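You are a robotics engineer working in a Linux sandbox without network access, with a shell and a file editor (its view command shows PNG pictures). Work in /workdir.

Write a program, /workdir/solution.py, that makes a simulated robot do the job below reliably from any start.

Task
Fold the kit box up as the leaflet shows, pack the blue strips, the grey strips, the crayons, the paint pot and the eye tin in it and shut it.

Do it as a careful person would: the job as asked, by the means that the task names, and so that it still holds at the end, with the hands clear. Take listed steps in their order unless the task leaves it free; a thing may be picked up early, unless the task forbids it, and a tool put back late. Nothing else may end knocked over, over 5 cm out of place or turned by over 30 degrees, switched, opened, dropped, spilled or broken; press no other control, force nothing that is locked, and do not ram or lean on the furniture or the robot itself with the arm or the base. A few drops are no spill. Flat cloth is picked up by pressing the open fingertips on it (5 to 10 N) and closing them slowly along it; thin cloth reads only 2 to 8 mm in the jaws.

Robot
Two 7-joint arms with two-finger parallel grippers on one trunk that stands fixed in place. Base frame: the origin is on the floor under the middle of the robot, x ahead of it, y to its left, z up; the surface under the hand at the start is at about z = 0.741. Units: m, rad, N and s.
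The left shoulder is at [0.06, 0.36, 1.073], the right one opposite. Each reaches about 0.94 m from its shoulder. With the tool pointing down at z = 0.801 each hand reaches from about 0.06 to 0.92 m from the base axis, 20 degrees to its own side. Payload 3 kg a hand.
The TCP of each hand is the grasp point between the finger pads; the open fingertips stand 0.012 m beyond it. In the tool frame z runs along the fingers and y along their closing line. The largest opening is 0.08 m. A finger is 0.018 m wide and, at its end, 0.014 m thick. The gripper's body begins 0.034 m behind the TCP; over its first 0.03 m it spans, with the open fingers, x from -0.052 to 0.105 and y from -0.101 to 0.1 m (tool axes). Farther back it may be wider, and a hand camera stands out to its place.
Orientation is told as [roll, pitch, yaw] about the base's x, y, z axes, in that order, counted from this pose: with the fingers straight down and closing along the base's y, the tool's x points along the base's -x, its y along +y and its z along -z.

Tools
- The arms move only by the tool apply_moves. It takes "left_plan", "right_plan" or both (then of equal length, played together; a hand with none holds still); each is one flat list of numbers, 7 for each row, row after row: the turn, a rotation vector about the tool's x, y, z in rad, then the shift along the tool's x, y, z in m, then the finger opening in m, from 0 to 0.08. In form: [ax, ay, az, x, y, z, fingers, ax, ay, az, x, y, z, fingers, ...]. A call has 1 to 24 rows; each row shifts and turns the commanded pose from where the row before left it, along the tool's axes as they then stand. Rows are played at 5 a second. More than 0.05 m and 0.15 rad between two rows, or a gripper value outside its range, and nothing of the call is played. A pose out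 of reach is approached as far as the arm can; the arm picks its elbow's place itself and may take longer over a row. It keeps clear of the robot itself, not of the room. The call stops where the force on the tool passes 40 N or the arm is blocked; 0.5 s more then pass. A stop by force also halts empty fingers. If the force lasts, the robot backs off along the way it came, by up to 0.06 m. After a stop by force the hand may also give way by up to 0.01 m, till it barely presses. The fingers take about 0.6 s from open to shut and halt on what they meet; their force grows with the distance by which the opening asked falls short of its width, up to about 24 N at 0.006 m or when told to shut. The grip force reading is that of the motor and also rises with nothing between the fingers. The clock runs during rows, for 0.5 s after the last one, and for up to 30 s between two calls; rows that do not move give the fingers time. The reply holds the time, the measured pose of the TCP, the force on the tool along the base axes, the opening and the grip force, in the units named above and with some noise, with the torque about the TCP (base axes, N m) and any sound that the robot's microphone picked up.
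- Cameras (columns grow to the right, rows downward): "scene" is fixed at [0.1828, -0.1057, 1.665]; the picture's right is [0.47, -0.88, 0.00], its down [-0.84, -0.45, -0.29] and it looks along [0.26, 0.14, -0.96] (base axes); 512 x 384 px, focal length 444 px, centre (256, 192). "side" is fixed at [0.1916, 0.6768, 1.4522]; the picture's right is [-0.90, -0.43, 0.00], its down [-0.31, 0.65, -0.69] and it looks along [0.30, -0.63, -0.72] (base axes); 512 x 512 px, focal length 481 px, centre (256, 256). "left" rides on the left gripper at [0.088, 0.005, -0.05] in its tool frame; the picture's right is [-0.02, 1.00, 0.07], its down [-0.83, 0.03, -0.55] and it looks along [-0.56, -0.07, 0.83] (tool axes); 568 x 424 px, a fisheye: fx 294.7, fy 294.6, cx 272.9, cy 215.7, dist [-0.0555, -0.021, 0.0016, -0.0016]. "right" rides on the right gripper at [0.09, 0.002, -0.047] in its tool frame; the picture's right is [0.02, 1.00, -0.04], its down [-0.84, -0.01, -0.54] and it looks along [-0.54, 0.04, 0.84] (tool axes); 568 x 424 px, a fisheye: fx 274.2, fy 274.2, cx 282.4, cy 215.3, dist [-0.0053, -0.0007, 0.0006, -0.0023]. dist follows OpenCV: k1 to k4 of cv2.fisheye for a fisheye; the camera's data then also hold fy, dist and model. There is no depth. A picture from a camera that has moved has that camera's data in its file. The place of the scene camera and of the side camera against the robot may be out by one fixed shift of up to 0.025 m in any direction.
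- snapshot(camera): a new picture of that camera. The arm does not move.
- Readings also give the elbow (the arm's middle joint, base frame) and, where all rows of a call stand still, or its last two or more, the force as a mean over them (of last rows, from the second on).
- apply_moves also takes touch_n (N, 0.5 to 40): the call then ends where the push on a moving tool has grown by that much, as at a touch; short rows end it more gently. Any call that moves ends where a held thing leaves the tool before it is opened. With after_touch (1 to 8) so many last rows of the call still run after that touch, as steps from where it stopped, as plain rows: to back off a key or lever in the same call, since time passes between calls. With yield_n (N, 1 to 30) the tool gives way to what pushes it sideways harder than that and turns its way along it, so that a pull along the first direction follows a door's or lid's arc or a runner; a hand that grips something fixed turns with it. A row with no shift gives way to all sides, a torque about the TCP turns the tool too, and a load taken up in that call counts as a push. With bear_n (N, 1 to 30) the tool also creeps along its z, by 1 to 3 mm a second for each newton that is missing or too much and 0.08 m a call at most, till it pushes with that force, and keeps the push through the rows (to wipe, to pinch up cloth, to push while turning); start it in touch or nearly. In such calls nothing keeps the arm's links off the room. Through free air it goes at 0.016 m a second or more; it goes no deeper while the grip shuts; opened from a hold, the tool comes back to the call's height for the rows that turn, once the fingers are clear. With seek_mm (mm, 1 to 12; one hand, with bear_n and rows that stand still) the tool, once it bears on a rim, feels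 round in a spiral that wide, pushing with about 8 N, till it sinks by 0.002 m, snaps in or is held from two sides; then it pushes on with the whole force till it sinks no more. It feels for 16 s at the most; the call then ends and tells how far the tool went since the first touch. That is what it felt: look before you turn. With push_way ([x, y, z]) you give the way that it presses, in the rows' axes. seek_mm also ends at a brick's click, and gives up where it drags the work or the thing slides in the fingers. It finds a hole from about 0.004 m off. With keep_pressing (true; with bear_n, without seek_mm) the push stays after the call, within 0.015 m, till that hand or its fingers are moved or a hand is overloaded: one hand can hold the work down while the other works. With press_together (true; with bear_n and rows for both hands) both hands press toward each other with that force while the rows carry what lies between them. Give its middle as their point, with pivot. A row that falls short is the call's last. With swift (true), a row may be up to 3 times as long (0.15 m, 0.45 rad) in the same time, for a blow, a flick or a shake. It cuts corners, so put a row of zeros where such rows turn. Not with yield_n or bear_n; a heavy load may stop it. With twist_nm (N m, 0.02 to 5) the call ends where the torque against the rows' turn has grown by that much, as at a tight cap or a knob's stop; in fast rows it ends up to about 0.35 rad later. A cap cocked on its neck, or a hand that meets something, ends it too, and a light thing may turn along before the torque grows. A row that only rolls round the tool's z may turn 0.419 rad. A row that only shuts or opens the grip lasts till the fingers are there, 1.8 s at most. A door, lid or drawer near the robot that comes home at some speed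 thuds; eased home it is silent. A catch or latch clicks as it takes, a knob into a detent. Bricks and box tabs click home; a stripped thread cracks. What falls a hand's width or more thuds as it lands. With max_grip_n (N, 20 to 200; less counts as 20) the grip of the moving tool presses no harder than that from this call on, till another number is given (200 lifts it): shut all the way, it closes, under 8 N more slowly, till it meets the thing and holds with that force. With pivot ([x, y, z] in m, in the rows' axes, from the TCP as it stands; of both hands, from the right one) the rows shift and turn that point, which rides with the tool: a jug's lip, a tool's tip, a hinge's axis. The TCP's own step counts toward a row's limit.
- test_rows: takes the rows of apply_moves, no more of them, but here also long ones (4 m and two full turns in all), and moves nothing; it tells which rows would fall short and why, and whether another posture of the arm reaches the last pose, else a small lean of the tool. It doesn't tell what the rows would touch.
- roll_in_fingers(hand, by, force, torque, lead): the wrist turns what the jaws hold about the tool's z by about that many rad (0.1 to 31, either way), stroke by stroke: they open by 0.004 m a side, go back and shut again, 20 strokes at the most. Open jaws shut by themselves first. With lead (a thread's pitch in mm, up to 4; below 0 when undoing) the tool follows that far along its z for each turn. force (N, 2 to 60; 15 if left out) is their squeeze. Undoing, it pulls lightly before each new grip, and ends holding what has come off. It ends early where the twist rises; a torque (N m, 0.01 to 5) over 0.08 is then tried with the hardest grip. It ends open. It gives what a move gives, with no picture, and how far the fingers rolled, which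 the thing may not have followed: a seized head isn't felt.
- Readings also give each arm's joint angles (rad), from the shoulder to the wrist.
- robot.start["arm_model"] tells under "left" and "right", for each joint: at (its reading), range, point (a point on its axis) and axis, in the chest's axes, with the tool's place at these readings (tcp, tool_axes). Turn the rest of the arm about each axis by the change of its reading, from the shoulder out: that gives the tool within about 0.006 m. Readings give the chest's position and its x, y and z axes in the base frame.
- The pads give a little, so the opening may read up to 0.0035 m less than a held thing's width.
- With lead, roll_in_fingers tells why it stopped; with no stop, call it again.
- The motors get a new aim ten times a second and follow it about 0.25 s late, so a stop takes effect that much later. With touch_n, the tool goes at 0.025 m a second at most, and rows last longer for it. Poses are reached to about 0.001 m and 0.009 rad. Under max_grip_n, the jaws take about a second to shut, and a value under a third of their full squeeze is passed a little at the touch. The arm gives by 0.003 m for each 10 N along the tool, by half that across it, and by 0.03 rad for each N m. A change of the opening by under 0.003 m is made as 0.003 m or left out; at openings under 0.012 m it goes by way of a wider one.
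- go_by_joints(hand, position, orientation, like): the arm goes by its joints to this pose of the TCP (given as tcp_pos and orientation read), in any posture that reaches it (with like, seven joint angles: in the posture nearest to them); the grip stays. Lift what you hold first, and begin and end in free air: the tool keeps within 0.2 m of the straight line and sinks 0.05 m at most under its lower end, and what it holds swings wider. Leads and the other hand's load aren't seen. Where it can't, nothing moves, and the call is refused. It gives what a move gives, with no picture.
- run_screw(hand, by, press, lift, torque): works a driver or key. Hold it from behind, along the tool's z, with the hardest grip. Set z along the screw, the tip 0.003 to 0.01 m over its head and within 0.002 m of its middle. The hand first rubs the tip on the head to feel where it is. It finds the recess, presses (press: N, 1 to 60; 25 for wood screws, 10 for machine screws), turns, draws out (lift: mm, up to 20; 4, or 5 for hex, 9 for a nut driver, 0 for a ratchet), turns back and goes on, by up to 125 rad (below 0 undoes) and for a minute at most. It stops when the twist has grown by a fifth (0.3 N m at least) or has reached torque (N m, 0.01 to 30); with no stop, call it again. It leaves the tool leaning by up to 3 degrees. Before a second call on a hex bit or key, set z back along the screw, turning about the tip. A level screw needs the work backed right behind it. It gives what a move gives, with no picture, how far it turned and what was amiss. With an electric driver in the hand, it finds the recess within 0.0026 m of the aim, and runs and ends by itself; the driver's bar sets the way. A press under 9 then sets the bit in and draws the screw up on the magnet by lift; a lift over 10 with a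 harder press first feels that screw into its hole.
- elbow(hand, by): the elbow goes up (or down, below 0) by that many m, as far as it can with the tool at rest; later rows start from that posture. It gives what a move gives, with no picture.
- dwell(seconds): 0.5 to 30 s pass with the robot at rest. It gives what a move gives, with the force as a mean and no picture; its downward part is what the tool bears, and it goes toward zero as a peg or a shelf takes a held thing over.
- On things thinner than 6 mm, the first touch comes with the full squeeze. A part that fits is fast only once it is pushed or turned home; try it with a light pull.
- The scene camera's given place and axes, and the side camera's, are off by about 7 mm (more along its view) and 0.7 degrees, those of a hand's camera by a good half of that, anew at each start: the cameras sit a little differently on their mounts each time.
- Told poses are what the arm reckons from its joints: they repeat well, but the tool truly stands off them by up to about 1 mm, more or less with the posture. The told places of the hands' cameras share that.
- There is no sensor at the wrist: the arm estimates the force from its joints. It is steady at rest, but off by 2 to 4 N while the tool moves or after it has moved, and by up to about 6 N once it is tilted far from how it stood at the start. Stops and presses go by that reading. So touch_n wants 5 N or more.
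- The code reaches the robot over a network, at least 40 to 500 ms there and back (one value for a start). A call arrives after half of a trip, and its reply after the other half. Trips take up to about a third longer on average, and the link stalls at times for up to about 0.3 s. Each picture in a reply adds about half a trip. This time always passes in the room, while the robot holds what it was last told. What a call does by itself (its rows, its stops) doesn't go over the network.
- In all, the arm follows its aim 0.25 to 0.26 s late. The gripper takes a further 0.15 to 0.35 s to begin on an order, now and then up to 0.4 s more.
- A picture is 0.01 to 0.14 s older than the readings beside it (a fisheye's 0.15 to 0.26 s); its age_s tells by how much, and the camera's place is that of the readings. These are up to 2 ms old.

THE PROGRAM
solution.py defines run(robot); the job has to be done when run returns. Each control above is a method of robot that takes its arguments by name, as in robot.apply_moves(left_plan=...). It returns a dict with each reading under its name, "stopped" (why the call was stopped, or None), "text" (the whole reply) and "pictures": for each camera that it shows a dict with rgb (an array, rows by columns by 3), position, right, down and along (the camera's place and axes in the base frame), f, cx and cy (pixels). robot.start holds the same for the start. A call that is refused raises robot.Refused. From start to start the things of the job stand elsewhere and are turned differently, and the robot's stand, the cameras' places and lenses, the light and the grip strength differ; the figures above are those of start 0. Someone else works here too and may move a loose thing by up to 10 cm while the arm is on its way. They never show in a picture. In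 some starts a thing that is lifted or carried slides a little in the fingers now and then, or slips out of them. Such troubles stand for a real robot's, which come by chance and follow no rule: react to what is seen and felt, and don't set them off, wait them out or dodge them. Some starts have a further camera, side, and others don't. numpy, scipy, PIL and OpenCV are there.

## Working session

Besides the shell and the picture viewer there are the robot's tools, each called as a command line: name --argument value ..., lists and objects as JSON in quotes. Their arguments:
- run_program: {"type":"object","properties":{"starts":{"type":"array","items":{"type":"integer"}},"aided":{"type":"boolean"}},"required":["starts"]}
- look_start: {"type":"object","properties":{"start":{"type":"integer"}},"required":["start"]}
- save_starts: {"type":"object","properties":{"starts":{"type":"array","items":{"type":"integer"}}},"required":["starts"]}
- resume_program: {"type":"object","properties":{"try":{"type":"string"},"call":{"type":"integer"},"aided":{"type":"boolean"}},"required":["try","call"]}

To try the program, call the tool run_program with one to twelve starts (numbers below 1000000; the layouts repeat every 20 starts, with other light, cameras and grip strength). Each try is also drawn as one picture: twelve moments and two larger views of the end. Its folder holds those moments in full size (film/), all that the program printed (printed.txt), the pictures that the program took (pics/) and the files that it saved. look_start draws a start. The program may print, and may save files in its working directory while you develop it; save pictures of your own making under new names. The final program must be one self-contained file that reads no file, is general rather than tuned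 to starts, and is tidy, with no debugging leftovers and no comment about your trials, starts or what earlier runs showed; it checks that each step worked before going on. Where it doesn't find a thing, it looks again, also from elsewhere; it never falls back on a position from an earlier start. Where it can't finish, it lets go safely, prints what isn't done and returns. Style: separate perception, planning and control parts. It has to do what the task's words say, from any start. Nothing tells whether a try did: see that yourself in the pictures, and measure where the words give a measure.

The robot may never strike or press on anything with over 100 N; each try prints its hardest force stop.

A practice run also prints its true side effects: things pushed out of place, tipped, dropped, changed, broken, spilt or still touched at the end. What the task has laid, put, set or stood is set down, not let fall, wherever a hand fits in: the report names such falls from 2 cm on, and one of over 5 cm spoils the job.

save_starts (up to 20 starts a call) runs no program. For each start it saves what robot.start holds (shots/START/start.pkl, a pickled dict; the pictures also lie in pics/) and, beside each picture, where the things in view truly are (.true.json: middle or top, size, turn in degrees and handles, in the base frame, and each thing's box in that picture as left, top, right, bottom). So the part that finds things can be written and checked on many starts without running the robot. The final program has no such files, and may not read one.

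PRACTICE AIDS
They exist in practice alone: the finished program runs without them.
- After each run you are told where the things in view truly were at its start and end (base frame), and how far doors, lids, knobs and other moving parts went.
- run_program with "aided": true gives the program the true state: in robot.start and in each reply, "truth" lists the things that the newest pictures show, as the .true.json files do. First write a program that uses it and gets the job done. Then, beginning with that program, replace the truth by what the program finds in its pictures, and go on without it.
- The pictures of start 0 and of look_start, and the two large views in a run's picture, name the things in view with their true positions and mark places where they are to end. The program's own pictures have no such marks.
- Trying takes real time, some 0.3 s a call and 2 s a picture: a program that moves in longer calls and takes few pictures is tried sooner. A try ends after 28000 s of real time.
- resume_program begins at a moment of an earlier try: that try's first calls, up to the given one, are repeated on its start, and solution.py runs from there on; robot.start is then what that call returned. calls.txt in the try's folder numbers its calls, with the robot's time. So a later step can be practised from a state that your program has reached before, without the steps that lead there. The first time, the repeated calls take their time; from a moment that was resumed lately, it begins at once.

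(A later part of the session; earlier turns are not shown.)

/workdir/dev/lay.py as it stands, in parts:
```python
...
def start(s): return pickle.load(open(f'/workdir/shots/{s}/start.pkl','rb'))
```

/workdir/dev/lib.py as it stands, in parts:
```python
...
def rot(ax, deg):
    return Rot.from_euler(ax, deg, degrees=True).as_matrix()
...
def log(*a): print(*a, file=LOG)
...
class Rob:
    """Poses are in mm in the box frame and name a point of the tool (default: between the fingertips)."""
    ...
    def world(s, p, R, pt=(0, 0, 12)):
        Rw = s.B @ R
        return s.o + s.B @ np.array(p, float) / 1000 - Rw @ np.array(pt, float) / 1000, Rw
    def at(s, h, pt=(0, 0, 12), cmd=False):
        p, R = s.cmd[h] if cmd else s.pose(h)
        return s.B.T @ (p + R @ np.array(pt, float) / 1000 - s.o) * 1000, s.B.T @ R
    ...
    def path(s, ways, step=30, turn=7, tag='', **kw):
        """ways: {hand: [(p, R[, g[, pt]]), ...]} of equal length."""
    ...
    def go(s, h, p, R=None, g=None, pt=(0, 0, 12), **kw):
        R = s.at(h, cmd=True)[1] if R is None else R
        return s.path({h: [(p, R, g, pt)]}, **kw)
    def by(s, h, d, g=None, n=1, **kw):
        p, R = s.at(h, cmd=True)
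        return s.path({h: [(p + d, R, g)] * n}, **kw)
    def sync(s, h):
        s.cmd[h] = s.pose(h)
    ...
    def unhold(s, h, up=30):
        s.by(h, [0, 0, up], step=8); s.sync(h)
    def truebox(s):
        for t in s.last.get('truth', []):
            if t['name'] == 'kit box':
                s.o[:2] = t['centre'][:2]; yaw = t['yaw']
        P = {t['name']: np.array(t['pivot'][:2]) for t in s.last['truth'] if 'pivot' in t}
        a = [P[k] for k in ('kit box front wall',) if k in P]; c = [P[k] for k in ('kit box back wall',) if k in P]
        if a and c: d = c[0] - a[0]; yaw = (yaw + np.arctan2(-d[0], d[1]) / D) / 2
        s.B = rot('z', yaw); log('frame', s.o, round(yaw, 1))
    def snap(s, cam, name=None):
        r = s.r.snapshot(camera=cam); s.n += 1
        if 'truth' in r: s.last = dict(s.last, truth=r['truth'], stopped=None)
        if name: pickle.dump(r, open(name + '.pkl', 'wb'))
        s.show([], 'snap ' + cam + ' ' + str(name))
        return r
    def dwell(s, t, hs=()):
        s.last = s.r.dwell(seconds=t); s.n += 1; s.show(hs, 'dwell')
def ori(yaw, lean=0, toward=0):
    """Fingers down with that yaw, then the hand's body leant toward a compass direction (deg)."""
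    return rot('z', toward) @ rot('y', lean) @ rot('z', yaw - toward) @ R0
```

View /workdir/dev/all_side.png

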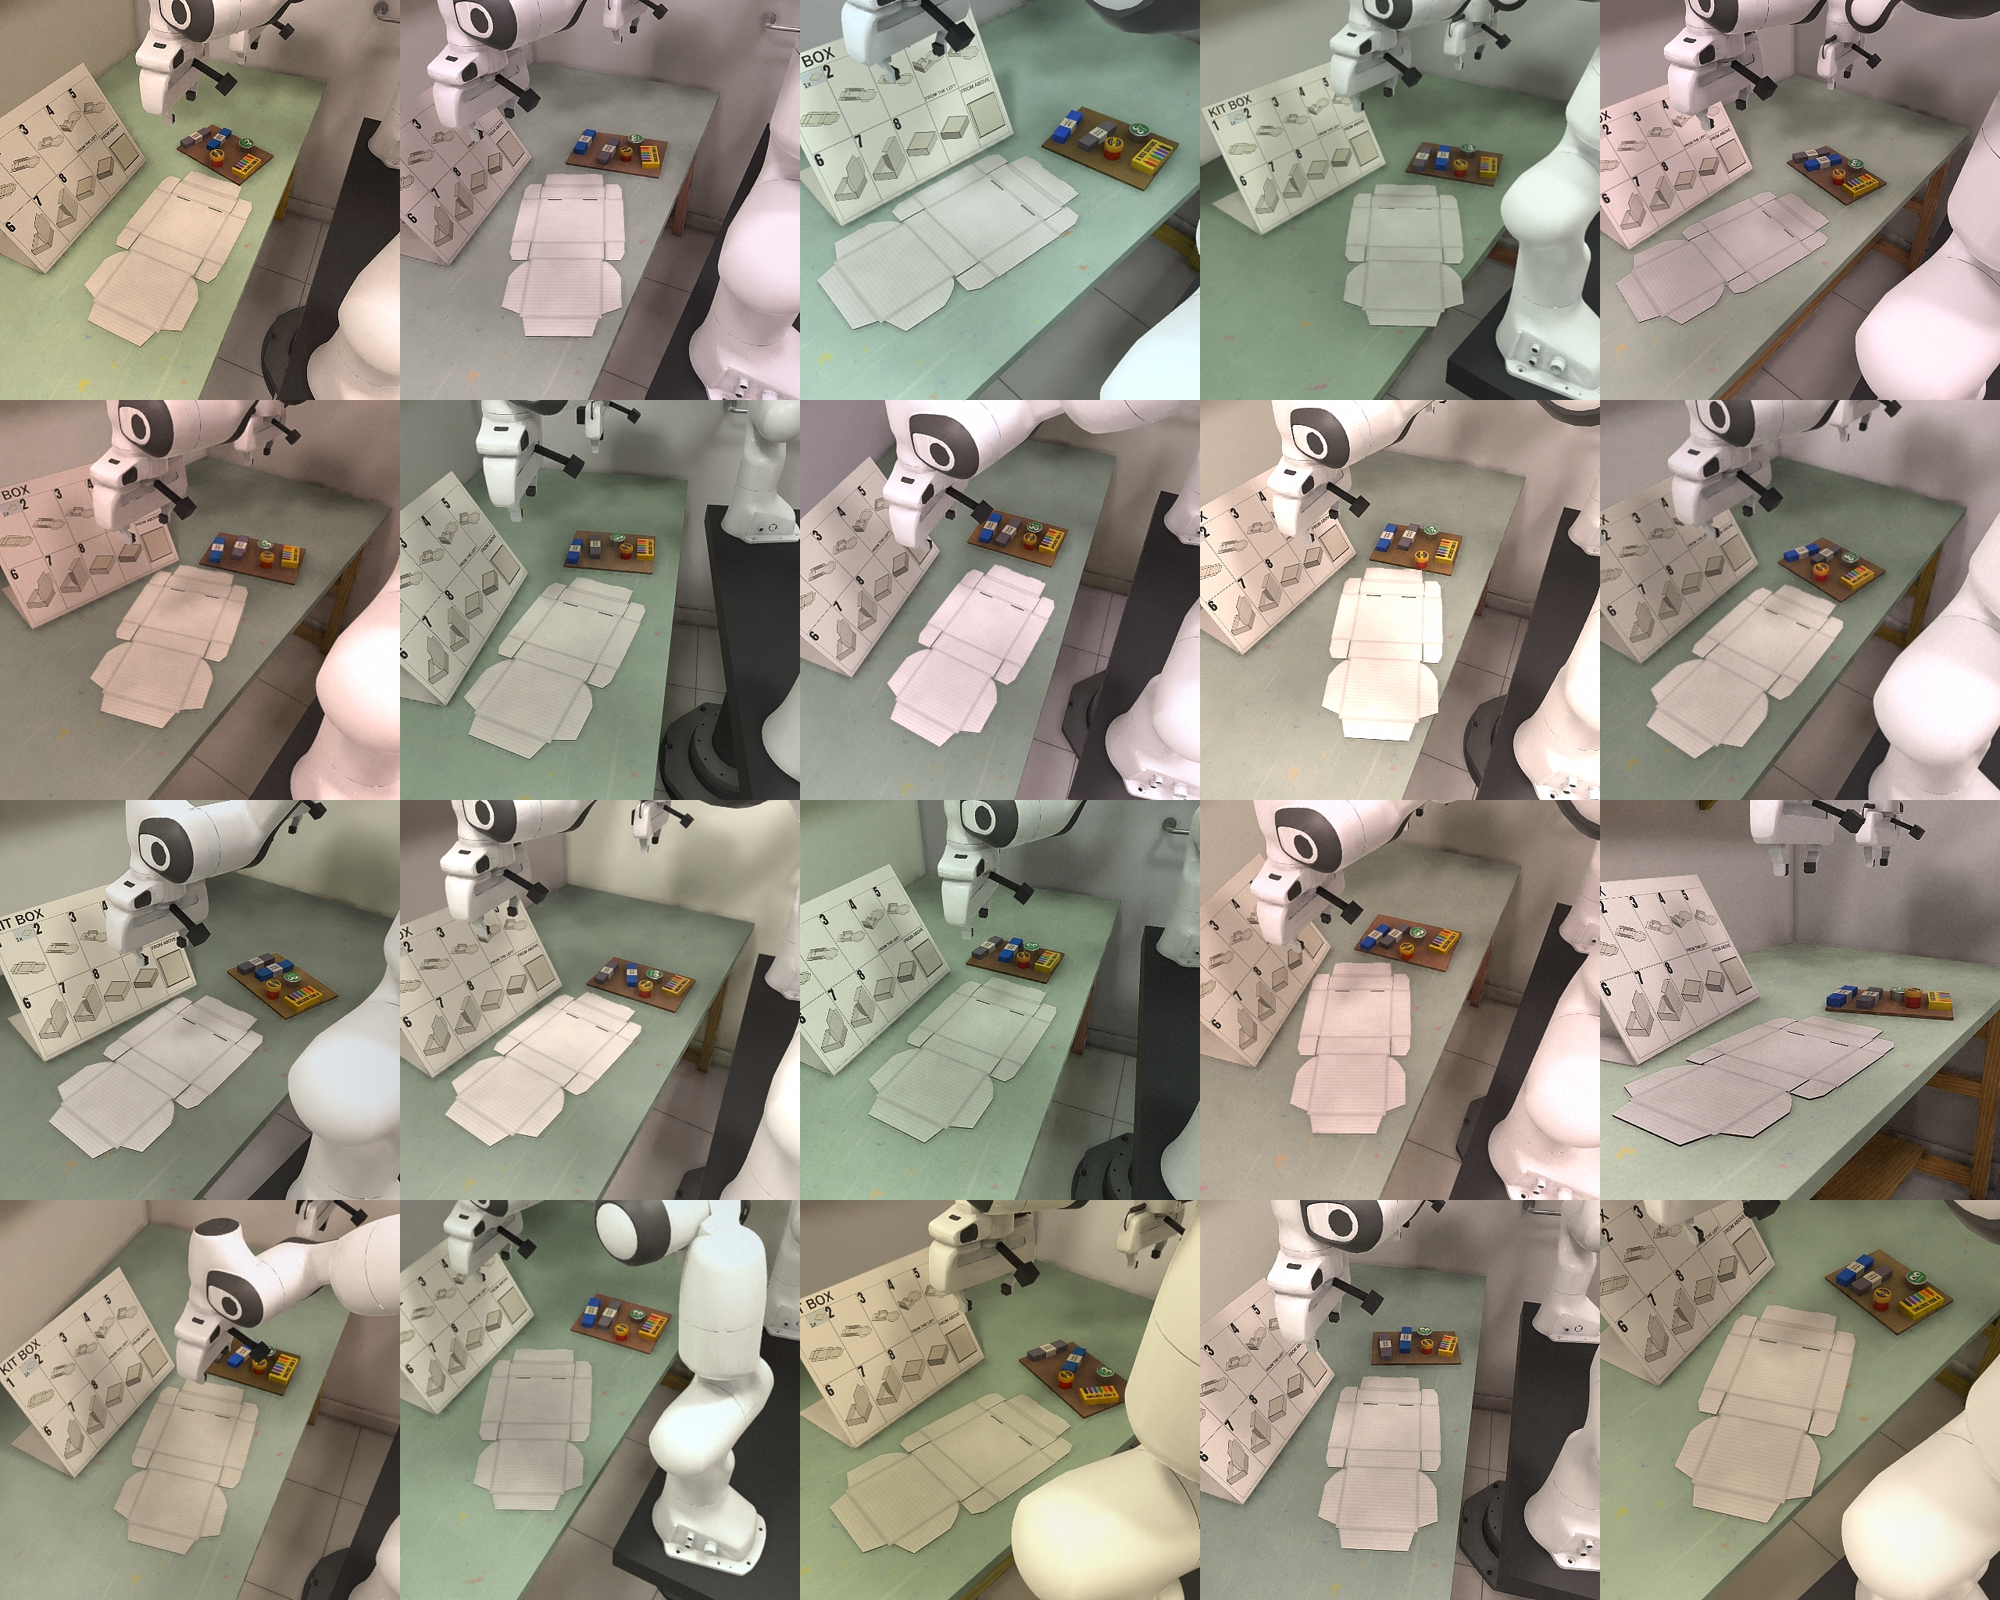

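```bash
cd /workdir && cat > dev/e5.py <<'E'
def run(robot):
    b = [t for t in robot.start['truth'] if t['name'] == 'kit box'][0]
    r = Rob(robot, np.array(b['centre']) - (0, 0, 0.0012), b['yaw'])
    L, Rr = 'left', 'right'
    P = {L: np.array([0, 205, 0.]), Rr: np.array([0, -85, 0.])}
    for z in (70, 8):
        r.path({h: [(P[h] + (0, 0, z), ori(0), 30)] for h in H})
    for h in H: r.by(h, [0, 0, -11], step=0.8, touch_n=6)
    goal = r.B.T @ (np.array([0.47, 0.22, r.o[2]]) - r.o) * 1000; dy = -b['yaw']
    log('goal', goal, dy)
    r.path({h: [(goal + rot('z', dy) @ r.at(h)[0], ori(dy))] for h in H}, step=7, bear_n=10)
    r.snap('side')
    r.path({h: [(r.at(h)[0] + (0, 0, 40), r.at(h)[1])] for h in H})
E
cat dev/lib.py dev/e5.py > solution.py; cat > lastlog <<'E'
#!/bin/bash
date
for d in $(ls -d /workdir/runs/* | sort | tail -${1:-1}); do echo $d; cat $d/log.txt; done
E
```

```text
(no output)
```

run_program --starts '[3,4,15]' --aided true

```text
start 3: the program ran to its end; ended at 13 s after 7 calls; force stops 1, the hardest at 40 N; side effects: none; picture: runs/020_start3/film.png
truly, at the start (base frame, m): kit box middle [0.448, 0.242, 0.751], turned 37.0 degrees; blue strips middle [0.544, -0.056, 0.766], turned 117.0 degrees; kit box inside top [0.447, 0.243, 0.752], turned 37.0 degrees; grey strips middle [0.585, -0.016, 0.766], turned 112.0 degrees; crayons middle [0.421, -0.088, 0.766], turned 119.0 degrees; paint pot middle [0.469, -0.025, 0.774], turned 151.0 degrees; eye tin middle [0.508, -0.127, 0.769], turned 130.0 degrees; packing board middle [0.514, -0.073, 0.753], turned -69.0 degrees; kit box right side middle [0.533, 0.304, 0.751], turned to -0.0 degrees (shut 90.0, open 0.0); kit box right front ear middle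 [0.593, 0.222, 0.751], turned to -0.0 degrees (shut 90.0, open 0.0); kit box front wall middle [0.508, 0.161, 0.751], turned to -0.0 degrees (shut 90.0, open 0.0); kit box right back ear middle [0.473, 0.384, 0.751], turned to 0.0 degrees (shut 90.0, open 0.0); kit box back wall middle [0.388, 0.322, 0.751], turned to -0.0 degrees (shut 90.0, open 0.0); kit box wall top middle [0.524, 0.139, 0.751], turned to -0.0 degrees (shut 90.0, open 0.0); box leaflet middle [0.765, 0.255, 0.882], turned -92.0 degrees; kit box inner wall middle [0.54, 0.118, 0.751], turned to 0.0 degrees (shut 90.0, open 0.0)
truly, at the end (base frame, m): kit box middle [0.449, 0.24, 0.751], turned 35.0 degrees; blue strips middle [0.544, -0.056, 0.766], turned 117.0 degrees; kit box inside top [0.448, 0.242, 0.752], turned 35.0 degrees; grey strips middle [0.585, -0.016, 0.766], turned 112.0 degrees; crayons middle [0.421, -0.088, 0.766], turned 119.0 degrees; paint pot middle [0.469, -0.025, 0.774], turned 151.0 degrees; eye tin middle [0.508, -0.127, 0.769], turned 130.0 degrees; kit box lid middle [0.336, 0.4, 0.751], turned to 0.0 degrees (shut 90.0, open 0.0); kit box front wall middle [0.507, 0.158, 0.751], turned to -0.0 degrees (shut 90.0, open 0.0); kit box wall top middle [0.522, 0.137, 0.751], turned to 0.0 degrees (shut 90.0, open 0.0); kit box inner wall middle [0.537, 0.115, 0.751], turned to 0.0 degrees (shut 90.0, open 0.0); kit box lid flap middle [0.284, 0.474, 0.751], turned to 0.0 degrees (shut 90.0, open 0.0); kit box right lid wing middle [0.412, 0.457, 0.751], turned to 0.1 degrees (shut 90.0, open 0.0); kit box left lid wing middle [0.257, 0.348, 0.751], turned to 0.0 degrees (shut 90.0, open 0.0); kit box back wall middle [0.391, 0.322, 0.751], turned to -0.0 degrees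 (shut 90.0, open 0.0); kit box right front ear middle [0.594, 0.217, 0.751], turned to 0.0 degrees (shut 90.0, open 0.0)
truly, parts that move: kit box right side turns from 90 (shut) to 0 (open) degrees: -0 at the start, -0 to -0 on the way, -0 at the end; kit box right front ear turns from 90 (shut) to 0 (open) degrees: -0 at the start, -0 to -0 on the way, 0 at the end; kit box front wall turns from 90 (shut) to 0 (open) degrees: -0 at the start, -0 to -0 on the way, -0 at the end; kit box right back ear turns from 90 (shut) to 0 (open) degrees: 0 at the start, 0 to 0 on the way, 0 at the end; kit box back wall turns from 90 (shut) to 0 (open) degrees: -0 at the start, -0 to -0 on the way, -0 at the end; kit box wall top turns from 90 (shut) to 0 (open) degrees: -0 at the start, -0 to -0 on the way, 0 at the end; kit box inner wall turns from 90 (shut) to 0 (open) degrees: 0 at the start, 0 to 0 on the way, 0 at the end; kit box lid turns from 90 (shut) to 0 (open) degrees: -0 at the start, -0 to -0 on the way, 0 at the end

start 4: the program ran to its end; ended at 19 s after 7 calls; force stops 0; side effects: none; picture: runs/020_start4/film.png
truly, at the start (base frame, m): kit box middle [0.528, 0.122, 0.742], turned -19.0 degrees; blue strips middle [0.536, -0.227, 0.759], turned 56.0 degrees; kit box inside top [0.528, 0.123, 0.744], turned -19.0 degrees; grey strips middle [0.585, -0.242, 0.759], turned -128.0 degrees; crayons middle [0.394, -0.184, 0.758], turned 67.0 degrees; paint pot middle [0.456, -0.173, 0.767], turned -32.0 degrees; eye tin middle [0.445, -0.259, 0.76], turned -79.0 degrees; packing board middle [0.489, -0.218, 0.745], turned -110.0 degrees; kit box back wall middle [0.56, 0.217, 0.742], turned to -0.0 degrees (shut 90.0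, open 0.0); kit box left side middle [0.428, 0.155, 0.742], turned to 0.0 degrees (shut 90.0, open 0.0); kit box left back ear middle [0.46, 0.25, 0.742], turned to 0.0 degrees (shut 90.0, open 0.0); kit box right side middle [0.628, 0.088, 0.742], turned to 0.0 degrees (shut 90.0, open 0.0); kit box right back ear middle [0.659, 0.183, 0.742], turned to 0.0 degrees (shut 90.0, open 0.0); kit box front wall middle [0.496, 0.027, 0.742], turned to -0.0 degrees (shut 90.0, open 0.0); kit box lid middle [0.59, 0.307, 0.742], turned to 0.0 degrees (shut 90.0, open 0.0); kit box inner wall middle [0.479, -0.024, 0.742], turned to 0.0 degrees (shut 90.0, open 0.0)
truly, at the end (base frame, m): kit box middle [0.479, 0.203, 0.743], turned -3.0 degrees; blue strips middle [0.536, -0.227, 0.759], turned 56.0 degrees; kit box inside top [0.479, 0.205, 0.744], turned -3.0 degrees; grey strips middle [0.585, -0.242, 0.759], turned -128.0 degrees; crayons middle [0.394, -0.184, 0.758], turned 67.0 degrees; paint pot middle [0.456, -0.173, 0.767], turned -32.0 degrees; eye tin middle [0.445, -0.259, 0.76], turned -79.0 degrees; kit box lid middle [0.488, 0.398, 0.743], turned to 0.0 degrees (shut 90.0, open 0.0); kit box front wall middle [0.475, 0.103, 0.743], turned to 0.0 degrees (shut 90.0, open 0.0); kit box wall top middle [0.474, 0.076, 0.743], turned to 0.1 degrees (shut 90.0, open 0.0); kit box lid flap middle [0.492, 0.488, 0.743], turned to 0.0 degrees (shut 90.0, open 0.0); kit box left lid wing middle [0.393, 0.405, 0.743], turned to 0.0 degrees (shut 90.0, open 0.0); kit box inner wall middle [0.473, 0.049, 0.743], turned to 0.0 degrees (shut 90.0, open 0.0); kit box left front ear middle [0.37, 0.105, 0.743], turned to 0.0 degrees (shut 90.0, open 0.0); kit box right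 lid wing middle [0.583, 0.397, 0.743], turned to 0.1 degrees (shut 90.0, open 0.0); kit box right front ear middle [0.58, 0.096, 0.743], turned to 0.0 degrees (shut 90.0, open 0.0)
truly, parts that move: kit box back wall turns from 90 (shut) to 0 (open) degrees: -0 at the start, -0 to -0 on the way, -0 at the end; kit box left side turns from 90 (shut) to 0 (open) degrees: 0 at the start, 0 to 0 on the way, 0 at the end; kit box left back ear turns from 90 (shut) to 0 (open) degrees: 0 at the start, 0 to 0 on the way, 0 at the end; kit box right side turns from 90 (shut) to 0 (open) degrees: 0 at the start, 0 to 0 on the way, 0 at the end; kit box right back ear turns from 90 (shut) to 0 (open) degrees: 0 at the start, 0 to 0 on the way, 0 at the end; kit box front wall turns from 90 (shut) to 0 (open) degrees: -0 at the start, -0 to -0 on the way, 0 at the end; kit box lid turns from 90 (shut) to 0 (open) degrees: 0 at the start, 0 to 0 on the way, 0 at the end; kit box inner wall turns from 90 (shut) to 0 (open) degrees: 0 at the start, 0 to 0 on the way, 0 at the end

start 15: the program ran to its end; ended at 16 s after 7 calls; force stops 0; side effects: none; picture: runs/020_start15/film.png
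truly, at the start (base frame, m): kit box middle [0.577, 0.155, 0.738], turned 14.0 degrees; blue strips middle [0.602, -0.141, 0.754], turned -99.0 degrees; kit box inside top [0.576, 0.157, 0.74], turned 14.0 degrees; grey strips middle [0.666, -0.134, 0.754], turned -80.0 degrees; crayons middle [0.482, -0.14, 0.753], turned 93.0 degrees; paint pot middle [0.54, -0.11, 0.761], turned 63.0 degrees; eye tin middle [0.545, -0.176, 0.755], turned 141.0 degrees; kit box back wall middle [0.553, 0.253, 0.738], turned to -0.0 degrees (shut 90.0, open 0.0); kit box left back ear middle [0.451, 0.227, 0.738], turned to 0.0 degrees (shut 90.0, open 0.0); kit box left side middle [0.475, 0.13, 0.738], turned to 0.0 degrees (shut 90.0, open 0.0); kit box lid middle [0.53, 0.345, 0.738], turned to 0.0 degrees (shut 90.0, open 0.0); kit box left lid wing middle [0.437, 0.325, 0.738], turned to 0.0 degrees (shut 90.0, open 0.0); kit box right back ear middle [0.655, 0.277, 0.738], turned to 0.0 degrees (shut 90.0, open 0.0); kit box front wall middle [0.601, 0.058, 0.738], turned to -0.0 degrees (shut 90.0, open 0.0); kit box right side middle [0.679, 0.181, 0.738], turned to 0.0 degrees (shut 90.0, open 0.0); kit box left front ear middle [0.5, 0.031, 0.738], turned to -0.0 degrees (shut 90.0, open 0.0)
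truly, at the end (base frame, m): kit box middle [0.489, 0.207, 0.738], turned 3.0 degrees; blue strips middle [0.602, -0.141, 0.754], turned -99.0 degrees; kit box inside top [0.489, 0.208, 0.74], turned 3.0 degrees; grey strips middle [0.666, -0.134, 0.754], turned -80.0 degrees; crayons middle [0.482, -0.14, 0.753], turned 93.0 degrees; paint pot middle [0.54, -0.11, 0.761], turned 63.0 degrees; eye tin middle [0.545, -0.176, 0.755], turned 141.0 degrees; kit box lid middle [0.48, 0.402, 0.738], turned to 0.0 degrees (shut 90.0, open 0.0); kit box front wall middle [0.494, 0.106, 0.738], turned to 0.0 degrees (shut 90.0, open 0.0); kit box wall top middle [0.496, 0.08, 0.738], turned to 0.1 degrees (shut 90.0, open 0.0); kit box lid flap middle [0.475, 0.492, 0.738], turned to 0.0 degrees (shut 90.0, open 0.0); kit box inner wall middle [0.497, 0.053, 0.738], turned to 0.0 degrees (shut 90.0, open 0.0); kit box left front ear middle [0.389, 0.099, 0.738], turned to 0.0 degrees (shut 90.0, open 0.0); kit box left lid wing middle [0.385, 0.4, 0.738], turned to 0.1 degrees (shut 90.0, open 0.0); kit box right lid wing middle [0.574, 0.409, 0.738], turned to 0.0 degrees (shut 90.0, open 0.0); kit box left side middle [0.384, 0.201, 0.738], turned to 0.0 degrees (shut 90.0, open 0.0)
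truly, parts that move: kit box back wall turns from 90 (shut) to 0 (open) degrees: -0 at the start, -0 to -0 on the way, -0 at the end; kit box left back ear turns from 90 (shut) to 0 (open) degrees: 0 at the start, 0 to 0 on the way, 0 at the end; kit box left side turns from 90 (shut) to 0 (open) degrees: 0 at the start, 0 to 0 on the way, 0 at the end; kit box lid turns from 90 (shut) to 0 (open) degrees: 0 at the start, 0 to 0 on the way, 0 at the end; kit box left lid wing turns from 90 (shut) to 0 (open) degrees: 0 at the start, 0 to 0.1 on the way, 0.1 at the end; kit box right back ear turns from 90 (shut) to 0 (open) degrees: 0 at the start, 0 to 0 on the way, 0 at the end; kit box front wall turns from 90 (shut) to 0 (open) degrees: -0 at the start, -0 to -0 on the way, 0 at the end; kit box right side turns from 90 (shut) to 0 (open) degrees: 0 at the start, 0 to 0 on the way, 0 at the end
```

```bash
cd /workdir && ./lastlog 3
```

```text
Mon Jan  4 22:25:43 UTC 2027
/workdir/runs/020_start15
#1  | l [ -0.6 204.5  70.7] F[ 0.1 -0.4  0.5] g29.4 | r [  0.7 -85.2  69.4] F[-1.1 -0.8  0.6] g29.6 |  | box[0. 0. 1.] y14 t0
#2  | l [  0.1 205.    8.5] F[ 1.1 -0.6  0.4] g29.4 | r [  0.2 -85.    7.3] F[-1.  -0.2  0. ] g29.6 | 
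#3  | l [ -0.2 204.8   3.3] F[-0.8  1.   1.1] g29.4 |  | STOP stopped in row 10 (left hand): touch
#4  | r [ -0.1 -84.9   3.1] F[-1.1 -0.3  0.9] g29.6 |  | box[0. 1. 1.] y14 t0 | STOP stopped in row 10 (right hand): touch
goal [-88.0967195   88.95486504   0.        ] -14.0
#5  | l [-37.7 286.6   3.3] F[-0.8 -2.  10. ] g29.8 | r [-106.3    5.9    3.2] F[ 2.4 -4.4 11.2] g29.8 |  | box[-72.  71.   1.] y3 t0
#6 snap side None | 
#7  | l [-38.3 287.9  39.1] F[-0.6  0.4  0.5] g29.4 ERR[-0.6  1.3 -4.2] 0.3 | r [-108.     6.2   37.2] F[ 0.  -0.4  0. ] g29.6 ERR[-1.6  0.3 -6. ] 0.2 |  | box[-73.  72.   1.] y3 t0
/workdir/runs/020_start3
#1  | l [  0.3 204.5  69.5] F[ 0.4 -1.4  0.6] g30.4 | r [  0.8 -85.4  70. ] F[-0.   0.3  1.6] g29.9 |  | box[0. 0. 1.] y37 t0
#2  | l [ -0.2 204.9   7. ] F[ 0.9 -0.4  0.7] g30.4 | r [  0.4 -84.9   7.6] F[-0.7 -0.5  1.4] g29.9 | 
#3  | l [ -0.2 204.4   2.7] F[ 0.1 -0.6  2.3] g30.4 |  | STOP stopped in row 9 (left hand): touch
#4  | r [  0.6 -84.9   3.7] F[-1.5 -0.8  2.4] g29.9 |  | STOP stopped in row 10 (right hand): touch
goal [  4.33005071 -30.80991173   0.        ] -37.0
#5  | l [ 10.5 197.1   2.7] F[-0.5  0.3  0.6] g30.4 | r [ -2.1 -87.    3.7] F[-0.1  1.1  2.8] g29.9 |  | box[-0. -2.  1.] y35 t0 | STOP stopped in row 4 (left hand): the force on the tool passed its limit at 40 N (the readings are from after the stop); the commanded pose is now the measured one
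#6 snap side None | 
#7  | l [ 10.2 197.2  42. ] F[ 0.6 -0.6 -1.3] g30.4 | r [ -1.9 -86.6  43.3] F[ 0.3 -0.3  1.1] g29.9 | 
/workdir/runs/020_start4
#1  | l [  0.3 204.5  70.3] F[0.1 0.  0.5] g30.2 | r [ -0.9 -85.2  70.4] F[-0.7 -0.4  2.6] g29.5 |  | box[0. 0. 1.] y-19 t0
#2  | l [ -0.  204.6   7.7] F[-0.4 -0.3 -0.8] g30.2 | r [ -0.4 -85.1   7.6] F[-0.4 -1.9  1.6] g29.5 | 
#3  | l [ -0.1 204.6   3.3] F[-0.6  1.1 -0.6] g30.2 |  | box[0. 0. 2.] y-19 t0 | STOP stopped in row 10 (left hand): touch
#4  | r [ -0.4 -85.2   3.3] F[-1.4 -1.2  2.5] g29.5 |  | STOP stopped in row 10 (right hand): touch
goal [-86.74575652  73.77786745   0.        ] 19.0
#5  | l [-150.4  267.1    3.3] F[ 3.9 -1.3  8.2] g30.6 | r [-58.   -6.8   3.4] F[ 1.4 -4.4 11. ] g29.9 |  | box[-72.  61.   1.] y-3 t0
#6 snap side None | 
#7  | l [-154.1  267.5   38.6] F[ 0.6 -1.5 -1. ] g30.2 ERR[-3.7  0.4 -4.7] 0.4 | r [-59.4  -6.8  39.6] F[-0.7 -1.5  0.9] g29.5 ERR[-1.4 -0.1 -3.8] 0.2 |  | box[-73.  61.   2.] y-3 t0
```

```bash
cd /workdir
cat > dev/e5.py <<'E'
def drag(r, goal_xy, goal_yaw):
    L, Rr = H
    P = {L: np.array([0, 205, 0.]), Rr: np.array([0, -85, 0.])}
    r.path({h: [(P[h] + (0, 0, z), ori(0), 30) for z in (70, 8)] for h in H})
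    for h in H: r.by(h, [0, 0, -11], step=0.8, touch_n=6)
    goal = r.B.T @ (np.array([*goal_xy, r.o[2]]) - r.o) * 1000 / 0.82; dy = (goal_yaw - np.arctan2(r.B[1, 0], r.B[0, 0]) / D) / 0.82
    u = np.cumsum(np.minimum(np.arange(1, 25), 8)); u = u / u[-1]
    r.path({h: [(goal * k + rot('z', dy * k) @ r.at(h)[0], ori(dy * k)) for k in u] for h in H}, bear_n=8)
    r.path({h: [(r.at(h)[0] + (0, 0, 80), r.at(h)[1])] for h in H})
    for h in H: r.sync(h)
    r.snap('side'); r.truebox()
def test(r, h, poses):
    rows = []; p0, Rc = r.cmd[h]
    for p, R in poses:
        p1, R1 = r.world(p, R)
        rows += list(Rot.from_matrix(Rc.T @ R1).as_rotvec()) + list(Rc.T @ (p1 - p0)) + [0.0]; p0, Rc = p1, R1
    return r.r.test_rows(**{h + '_plan': [float(x) for x in rows]})
def run(robot):
    r = Rob(robot, (0.4803, 0.1604, 0.7413), -0.4)
    L, Rr = H
    drag(r, (0.46, 0.21), 0)
    r.go(Rr, (0, -22, 10), ori(0), 80)
    for X in (-190, -130, 130, 190):
        a = test(r, L, [((X, Y, 10), ori(0)) for Y in range(240, 0, -10)])
        log(X, list(a), a['text'][:400])
E
cat dev/lib.py dev/e5.py > solution.py
```

```text
(no output)
```

run_program --starts '[0]' --aided true

```text
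start 0: the program ran to its end; ended at 18 s after 11 calls; force stops 0; side effects: the hand isn't clear of kit box; picture: runs/021_start0/film.png
truly, at the start (base frame, m): kit box middle [0.48, 0.16, 0.742], turned 0.0 degrees; blue strips middle [0.534, -0.163, 0.757], turned 83.0 degrees; kit box inside top [0.48, 0.162, 0.744], turned 0.0 degrees; grey strips middle [0.601, -0.14, 0.757], turned 68.0 degrees; crayons middle [0.418, -0.084, 0.757], turned 76.0 degrees; paint pot middle [0.501, -0.069, 0.766], turned 143.0 degrees; eye tin middle [0.451, -0.168, 0.759], turned 137.0 degrees; packing board middle [0.502, -0.129, 0.745], turned -106.0 degrees; kit box front wall middle [0.48, 0.06, 0.742], turned to -0.0 degrees (shut 90.0, open 0.0); kit box wall top middle [0.479, 0.033, 0.742], turned to -0.0 degrees (shut 90.0, open 0.0); kit box right side middle [0.585, 0.16, 0.742], turned to 0.0 degrees (shut 90.0, open 0.0); kit box right front ear middle [0.585, 0.057, 0.742], turned to -0.0 degrees (shut 90.0, open 0.0); kit box inner wall middle [0.479, 0.007, 0.742], turned to 0.0 degrees (shut 90.0, open 0.0); kit box left side middle [0.375, 0.161, 0.742], turned to 0.0 degrees (shut 90.0, open 0.0); kit box back wall middle [0.481, 0.261, 0.742], turned to -0.0 degrees (shut 90.0, open 0.0); kit box left front ear middle [0.375, 0.058, 0.742], turned to -0.0 degrees (shut 90.0, open 0.0)
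truly, at the end (base frame, m): kit box middle [0.46, 0.205, 0.742], turned 0.0 degrees; blue strips middle [0.534, -0.163, 0.757], turned 83.0 degrees; kit box inside top [0.46, 0.207, 0.744], turned 0.0 degrees; grey strips middle [0.601, -0.14, 0.757], turned 68.0 degrees; crayons middle [0.418, -0.084, 0.757], turned 76.0 degrees; paint pot middle [0.501, -0.069, 0.766], turned 143.0 degrees; eye tin middle [0.451, -0.168, 0.759], turned 137.0 degrees; kit box front wall middle [0.46, 0.105, 0.742], turned to 0.0 degrees (shut 90.0, open 0.0); kit box lid middle [0.46, 0.4, 0.742], turned to 0.0 degrees (shut 90.0, open 0.0); kit box wall top middle [0.46, 0.078, 0.742], turned to 0.0 degrees (shut 90.0, open 0.0); kit box right side middle [0.565, 0.205, 0.742], turned to 0.0 degrees (shut 90.0, open 0.0); kit box left side middle [0.355, 0.205, 0.742], turned to 0.0 degrees (shut 90.0, open 0.0); kit box lid flap middle [0.46, 0.491, 0.742], turned to 0.0 degrees (shut 90.0, open 0.0); kit box back wall middle [0.46, 0.305, 0.742], turned to -0.0 degrees (shut 90.0, open 0.0); kit box left lid wing middle [0.365, 0.404, 0.742], turned to 0.0 degrees (shut 90.0, open 0.0); kit box inner wall middle [0.46, 0.052, 0.742], turned to 0.0 degrees (shut 90.0, open 0.0)
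truly, parts that move: kit box front wall turns from 90 (shut) to 0 (open) degrees: -0 at the start, -0 to -0 on the way, 0 at the end; kit box wall top turns from 90 (shut) to 0 (open) degrees: -0 at the start, -0 to -0 on the way, 0 at the end; kit box right side turns from 90 (shut) to 0 (open) degrees: 0 at the start, 0 to 0 on the way, 0 at the end; kit box right front ear turns from 90 (shut) to 0 (open) degrees: -0 at the start, -0 to -0 on the way, 0 at the end; kit box inner wall turns from 90 (shut) to 0 (open) degrees: 0 at the start, 0 to 0 on the way, 0 at the end; kit box left side turns from 90 (shut) to 0 (open) degrees: 0 at the start, 0 to 0 on the way, 0 at the end; kit box back wall turns from 90 (shut) to 0 (open) degrees: -0 at the start, -0 to -0 on the way, -0 at the end; kit box left front ear turns from 90 (shut) to 0 (open) degrees: -0 at the start, -0 to -0 on the way, 0 at the end
```

```bash
cd /workdir && ./lastlog; cat runs/021_start0/calls.txt | cut -c1-60
```

```text
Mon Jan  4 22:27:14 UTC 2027
/workdir/runs/021_start0
#1  | l [  0.1 204.4   7.6] F[-0.1  0.8 -1. ] g30.4 | r [  0.1 -84.7   8.7] F[-1.5 -0.9  1.4] g29.6 |  | box[-0. -0.  1.] y0 t0
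#2  | l [ -0.5 204.6   3.2] F[ 2.  -0.1 -1.4] g30.4 |  | STOP stopped in row 10 (left hand): touch
#3  | r [  0.6 -84.5   3.3] F[-1.2 -1.   2. ] g29.6 |  | STOP stopped in row 12 (right hand): touch
#4  | l [-25.8 262.8   3.1] F[ 2.2 -2.5  7.6] g30.0 | r [-24.2 -25.7   3.1] F[-0.8 -2.4  8.4] g29.6 |  | box[-21.  44.   1.] y0 t0
#5  | l [-27.  264.6  79.7] F[ 1.5  1.2 -2.1] g30.4 ERR[-1.3  1.8 -3.4] 0.2 | r [-24.5 -25.2  81.5] F[-1.5 -1.3  1.1] g29.6 ERR[-0.3  0.5 -1.6] 0.2 | 
#6 snap side None | 
frame [0.46   0.205  0.7413] 0.0
#7  | r [  0.3 -21.5  10.2] F[-0.3  0.3  1.8] g80.0 |  | box[0. 0. 1.] y0 t0
-190 ['stopped', 'text', 'every row is in reach', 'truth', 'pictures'] every row is in reach
-130 ['stopped', 'text', 'left hand would fall short', 'truth', 'pictures'] left hand would fall short: row 22, 23, 24 (row 22: the arm would meet the other arm; short by 0.004 m and 0.0 rad; no clear posture reaches the last pose from here; it does with the tool turned by [-0.262, 0.0, 0.0] rad about the base axes)
130 ['stopped', 'text', 'left hand would fall short', 'truth', 'pictures'] left hand would fall short: row 20, 21, 22, 23, 24 (row 20: the arm would meet the other arm; short by 0.01 m and 0.0 rad; no clear posture reaches the last pose from here; it does with the tool turned by [-0.192, -0.192, 0.0] rad about the base axes)
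190 ['stopped', 'text', 'every row is in reach', 'truth', 'pictures'] every row is in reach
1 3.8 s apply_moves
2 6.4 s apply_moves
3 9.4 s apply_moves
4 14.8 s apply_moves
5 16.0 s apply_moves
6 16.2 s snapshot
7 17.5 s apply_moves
8 17.6 s test_rows
9 17.7 s test_rows
10 17.9 s test_rows
11 18.0 s test_rows
```

```bash
cd /workdir && python3 - <<'E'
s=open('dev/e5.py').read()
open('dev/lib2.py','w').write(s[:s.index('def run')]+'''import re
def first_bad(a):
    m = re.search(r'row (\\d+): ([^;]*)', a['text'])
    return (int(m.group(1)) - 1, m.group(2)) if m else (None, '')
''')
E
cat > dev/e5.py <<'E'
def run(robot):
    r = Rob(robot, (0.46, 0.205, 0.7413), 0)
    L, Rr = H
    Ys = list(range(240, -120, -15))
    def scan(tag):
        for yaw in (0, -90, -180):
            out = []
            for X in (-190, -160, -130, -100, -60, 0, 60, 100, 130, 160, 190):
                a = test(r, L, [((0, 260, 80), ori(yaw / 2))] + [((X, Y, 10), ori(yaw)) for Y in Ys[1:]])
                i, why = first_bad(a)
                out.append(f'{X}:' + ('ok' if i is None else str(Ys[i] + 22 + 15) + ('' if 'other arm' in why else '?')))
            log(tag, yaw, ' '.join(out))
    scan('R0')
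    r.go(Rr, (0, -22, 10), ori(90), 80)
    scan('R90')
E
cat dev/lib.py dev/lib2.py dev/e5.py > solution.py
```

```text
(no output)
```

resume_program --try "021_start0" --call 7 --aided true

```text
start 0: the program ran to its end; ended at 30 s after 67 calls; force stops 0; side effects: the hand isn't clear of kit box; picture: runs/022_start0/film.png
truly, at the start (base frame, m): kit box middle [0.48, 0.16, 0.742], turned 0.0 degrees; blue strips middle [0.534, -0.163, 0.757], turned 83.0 degrees; kit box inside top [0.48, 0.162, 0.744], turned 0.0 degrees; grey strips middle [0.601, -0.14, 0.757], turned 68.0 degrees; crayons middle [0.418, -0.084, 0.757], turned 76.0 degrees; paint pot middle [0.501, -0.069, 0.766], turned 143.0 degrees; eye tin middle [0.451, -0.168, 0.759], turned 137.0 degrees; packing board middle [0.502, -0.129, 0.745], turned -106.0 degrees; kit box front wall middle [0.48, 0.06, 0.742], turned to -0.0 degrees (shut 90.0, open 0.0); kit box wall top middle [0.479, 0.033, 0.742], turned to -0.0 degrees (shut 90.0, open 0.0); kit box right side middle [0.585, 0.16, 0.742], turned to 0.0 degrees (shut 90.0, open 0.0); kit box right front ear middle [0.585, 0.057, 0.742], turned to -0.0 degrees (shut 90.0, open 0.0); kit box inner wall middle [0.479, 0.007, 0.742], turned to 0.0 degrees (shut 90.0, open 0.0); kit box left side middle [0.375, 0.161, 0.742], turned to 0.0 degrees (shut 90.0, open 0.0); kit box back wall middle [0.481, 0.261, 0.742], turned to -0.0 degrees (shut 90.0, open 0.0); kit box left front ear middle [0.375, 0.058, 0.742], turned to -0.0 degrees (shut 90.0, open 0.0)
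truly, at the end (base frame, m): kit box middle [0.46, 0.205, 0.742], turned 0.0 degrees; blue strips middle [0.534, -0.163, 0.757], turned 83.0 degrees; kit box inside top [0.46, 0.207, 0.744], turned 0.0 degrees; grey strips middle [0.601, -0.14, 0.757], turned 68.0 degrees; crayons middle [0.418, -0.084, 0.757], turned 76.0 degrees; paint pot middle [0.501, -0.069, 0.766], turned 143.0 degrees; eye tin middle [0.451, -0.168, 0.759], turned 137.0 degrees; kit box front wall middle [0.46, 0.105, 0.742], turned to 0.0 degrees (shut 90.0, open 0.0); kit box lid middle [0.46, 0.4, 0.742], turned to 0.0 degrees (shut 90.0, open 0.0); kit box wall top middle [0.46, 0.078, 0.742], turned to 0.0 degrees (shut 90.0, open 0.0); kit box right side middle [0.565, 0.205, 0.742], turned to 0.0 degrees (shut 90.0, open 0.0); kit box left side middle [0.355, 0.205, 0.742], turned to 0.0 degrees (shut 90.0, open 0.0); kit box lid flap middle [0.46, 0.491, 0.742], turned to 0.0 degrees (shut 90.0, open 0.0); kit box back wall middle [0.46, 0.305, 0.742], turned to -0.0 degrees (shut 90.0, open 0.0); kit box left lid wing middle [0.365, 0.404, 0.742], turned to 0.0 degrees (shut 90.0, open 0.0); kit box inner wall middle [0.46, 0.052, 0.742], turned to 0.0 degrees (shut 90.0, open 0.0)
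truly, parts that move: kit box front wall turns from 90 (shut) to 0 (open) degrees: -0 at the start, -0 to -0 on the way, 0 at the end; kit box wall top turns from 90 (shut) to 0 (open) degrees: -0 at the start, -0 to -0 on the way, 0 at the end; kit box right side turns from 90 (shut) to 0 (open) degrees: 0 at the start, 0 to 0 on the way, 0 at the end; kit box right front ear turns from 90 (shut) to 0 (open) degrees: -0 at the start, -0 to -0 on the way, 0 at the end; kit box inner wall turns from 90 (shut) to 0 (open) degrees: 0 at the start, 0 to 0 on the way, 0 at the end; kit box left side turns from 90 (shut) to 0 (open) degrees: 0 at the start, 0 to 0 on the way, 0 at the end; kit box back wall turns from 90 (shut) to 0 (open) degrees: -0 at the start, -0 to -0 on the way, -0 at the end; kit box left front ear turns from 90 (shut) to 0 (open) degrees: -0 at the start, -0 to -0 on the way, 0 at the end
```

```bash
cd /workdir && ./lastlog
```

```text
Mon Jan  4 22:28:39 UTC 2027
/workdir/runs/022_start0
R0 0 -190:22 -160:52 -130:67 -100:67 -60:67 0:97 60:82 100:82 130:82 160:82 190:ok
R0 -90 -190:22 -160:52 -130:67 -100:67 -60:67 0:97 60:82 100:67 130:67 160:67 190:ok
R0 -180 -190:22 -160:52 -130:67 -100:67 -60:67 0:97 60:67 100:67 130:67 160:67 190:ok
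#1  | r [ -0.2 -21.3  10.5] F[-0.5 -1.9  2.6] g80.0 |  | box[0. 0. 1.] y0 t0
R90 0 -190:-23 -160:22 -130:37 -100:52 -60:67 0:97 60:82 100:82 130:82 160:82 190:ok
R90 -90 -190:-23 -160:22 -130:37 -100:52 -60:82 0:112 60:82 100:67 130:67 160:67 190:ok
R90 -180 -190:-23 -160:22 -130:37 -100:52 -60:67 0:97 60:67 100:67 130:67 160:67 190:37
```

```bash
cd /workdir
cat >> dev/lib2.py <<'E'
def A(*v): return np.array(v, float)
UP = A(0, 0, 1)
def hold(r, h, p, R, g=80, n=28):
    r.path({h: [(A(*p, z), R, g) for z in (75, 8)]})
    r.hold(h, n)
def flap(r, h, C, out, Lf, yaw, top, lean, wait=0, push=7):
    n = A(np.cos(out * D), np.sin(out * D), 0); C = A(*C, 0); R = ori(yaw)
    way = R.T @ -n; pt = A(9 * round(way[0]), 14 * round(way[1]), 12)
    r.path({h: [(C + n * (Lf + 7) + UP * z, R, 0, pt) for z in (75, 8)]})
    r.go(h, C + n * (Lf + 7) + UP * 1.5, R, 0, pt, step=2)
    r.by(h, -n * 14, step=1, touch_n=5, tag='edge')
    e = r.at(h, pt)[0]
    r.by(h, n * 1)
    r.by(h, -UP * 3, step=0.4, touch_n=5, tag='table')
    p0 = r.at(h, pt)[0]
    def tip(a):
        d = np.interp(a, (0, 20, 36, 90), (0, 0, 1.5, 10)); a = a * D
        l, d = (Lf, d) if a <= np.pi / 2 else (Lf - d, 0)
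        return n * (l * np.cos(a) + 1.5 * np.sin(a)) + UP * (1.5 + l * np.sin(a) - 1.5 * np.cos(a) - d)
    C0 = p0 - tip(0)
    ang = [0] * 6 + list(np.cumsum(np.linspace(0.8, 3.2, 18)))
    r.path({h: [(C0 + tip(a), R, 0, pt) for a in ang]}, bear_n=push, push_way=[float(x) for x in way], tag='lift')
    C1 = C0 + n * (n @ (e - p0)); off = r.at(h, pt)[0] - C1 - tip(ang[-1]); log('off', off.round(1))
    r.path({h: [(C1 + tip(a) + off * np.interp(a, (36, 90), (1, 0)), R, 0, pt) for a in np.linspace(40, 90, 12)]}, tag='up')
    r.path({h: [(C1 + tip(a), ori(yaw, lean * (a - 90) / (top - 90), out), 0, pt) for a in np.linspace(94, top, 12)]}, tag='over')
    if wait: r.dwell(wait)
    r.path({h: [(C1 + tip(a), ori(yaw, lean * (a - 90) / (top - 90), out), 0, pt) for a in np.linspace(top, 90, 5)] + [(C1 + tip(90) + n * 25 + UP * z, R, 0, pt) for z in (0, 40)]}, tag='off')
E
cat > dev/e5.py <<'E'
def run(robot):
    r = Rob(robot, (0.46, 0.205, 0.7413), 0)
    L, Rr = H
    hold(r, Rr, (60, -22), ori(0))
    flap(r, L, (-81.5, 60), 180, 47, -90, 135, 20, 20)
    r.snap('side')
    r.go(L, (-60, 220, 100), ori(0))
    r.unhold(Rr)
    hold(r, Rr, (-45, -22), ori(0))
    r.go(L, (140, 180, 100), ori(0))
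    flap(r, L, (81.5, 62), 0, 47, 0, 135, 25, 20)
    r.snap('side')
E
cat dev/lib.py dev/lib2.py dev/e5.py > solution.py
```

```text
(no output)
```

resume_program --try "021_start0" --call 6 --aided true

```text
start 0: the program ran to its end; ended at 129 s after 32 calls; force stops 0; side effects: kit box is still touched; kit box front is still touched; picture: runs/023_start0/film.png
truly, at the start (base frame, m): kit box middle [0.48, 0.16, 0.742], turned 0.0 degrees; blue strips middle [0.534, -0.163, 0.757], turned 83.0 degrees; kit box inside top [0.48, 0.162, 0.744], turned 0.0 degrees; grey strips middle [0.601, -0.14, 0.757], turned 68.0 degrees; crayons middle [0.418, -0.084, 0.757], turned 76.0 degrees; paint pot middle [0.501, -0.069, 0.766], turned 143.0 degrees; eye tin middle [0.451, -0.168, 0.759], turned 137.0 degrees; packing board middle [0.502, -0.129, 0.745], turned -106.0 degrees; kit box front wall middle [0.48, 0.06, 0.742], turned to -0.0 degrees (shut 90.0, open 0.0); kit box wall top middle [0.479, 0.033, 0.742], turned to -0.0 degrees (shut 90.0, open 0.0); kit box right side middle [0.585, 0.16, 0.742], turned to 0.0 degrees (shut 90.0, open 0.0); kit box right front ear middle [0.585, 0.057, 0.742], turned to -0.0 degrees (shut 90.0, open 0.0); kit box inner wall middle [0.479, 0.007, 0.742], turned to 0.0 degrees (shut 90.0, open 0.0); kit box left side middle [0.375, 0.161, 0.742], turned to 0.0 degrees (shut 90.0, open 0.0); kit box back wall middle [0.481, 0.261, 0.742], turned to -0.0 degrees (shut 90.0, open 0.0); kit box left front ear middle [0.375, 0.058, 0.742], turned to -0.0 degrees (shut 90.0, open 0.0)
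truly, at the end (base frame, m): kit box middle [0.465, 0.209, 0.742], turned 0.0 degrees; blue strips middle [0.534, -0.163, 0.757], turned 83.0 degrees; kit box inside top [0.465, 0.211, 0.744], turned 0.0 degrees; grey strips middle [0.601, -0.14, 0.757], turned 68.0 degrees; crayons middle [0.418, -0.084, 0.757], turned 76.0 degrees; paint pot middle [0.501, -0.069, 0.766], turned 143.0 degrees; eye tin middle [0.451, -0.168, 0.759], turned 137.0 degrees; kit box left side middle [0.36, 0.209, 0.742], turned to 0.0 degrees (shut 90.0, open 0.0); kit box right back ear middle [0.57, 0.309, 0.742], turned to 0.0 degrees (shut 90.0, open 0.0); kit box front wall middle [0.466, 0.109, 0.742], turned to -0.0 degrees (shut 90.0, open 0.0); kit box right side middle [0.57, 0.21, 0.742], turned to -0.0 degrees (shut 90.0, open 0.0); kit box left front ear middle [0.361, 0.107, 0.742], turned to 0.0 degrees (shut 90.0, open 0.0); kit box wall top middle [0.466, 0.082, 0.742], turned to 0.0 degrees (shut 90.0, open 0.0); kit box back wall middle [0.465, 0.31, 0.742], turned to 0.0 degrees (shut 90.0, open 0.0); kit box inner wall middle [0.466, 0.056, 0.742], turned to -0.0 degrees (shut 90.0, open 0.0); kit box left back ear middle [0.36, 0.309, 0.742], turned to 0.0 degrees (shut 90.0, open 0.0)
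truly, parts that move: kit box front wall turns from 90 (shut) to 0 (open) degrees: -0 at the start, -0 to -0 on the way, -0 at the end; kit box wall top turns from 90 (shut) to 0 (open) degrees: -0 at the start, -0 to -0 on the way, 0 at the end; kit box right side turns from 90 (shut) to 0 (open) degrees: 0 at the start, 0 to 0 on the way, -0 at the end; kit box right front ear turns from 90 (shut) to 0 (open) degrees: -0 at the start, -0 to -0 on the way, 0 at the end; kit box inner wall turns from 90 (shut) to 0 (open) degrees: 0 at the start, 0 to 0 on the way, -0 at the end; kit box left side turns from 90 (shut) to 0 (open) degrees: 0 at the start, 0 to 0 on the way, 0 at the end; kit box back wall turns from 90 (shut) to 0 (open) degrees: -0 at the start, -0 to -0 on the way, 0 at the end; kit box left front ear turns from 90 (shut) to 0 (open) degrees: -0 at the start, -0 to -0 on the way, 0 at the end
```

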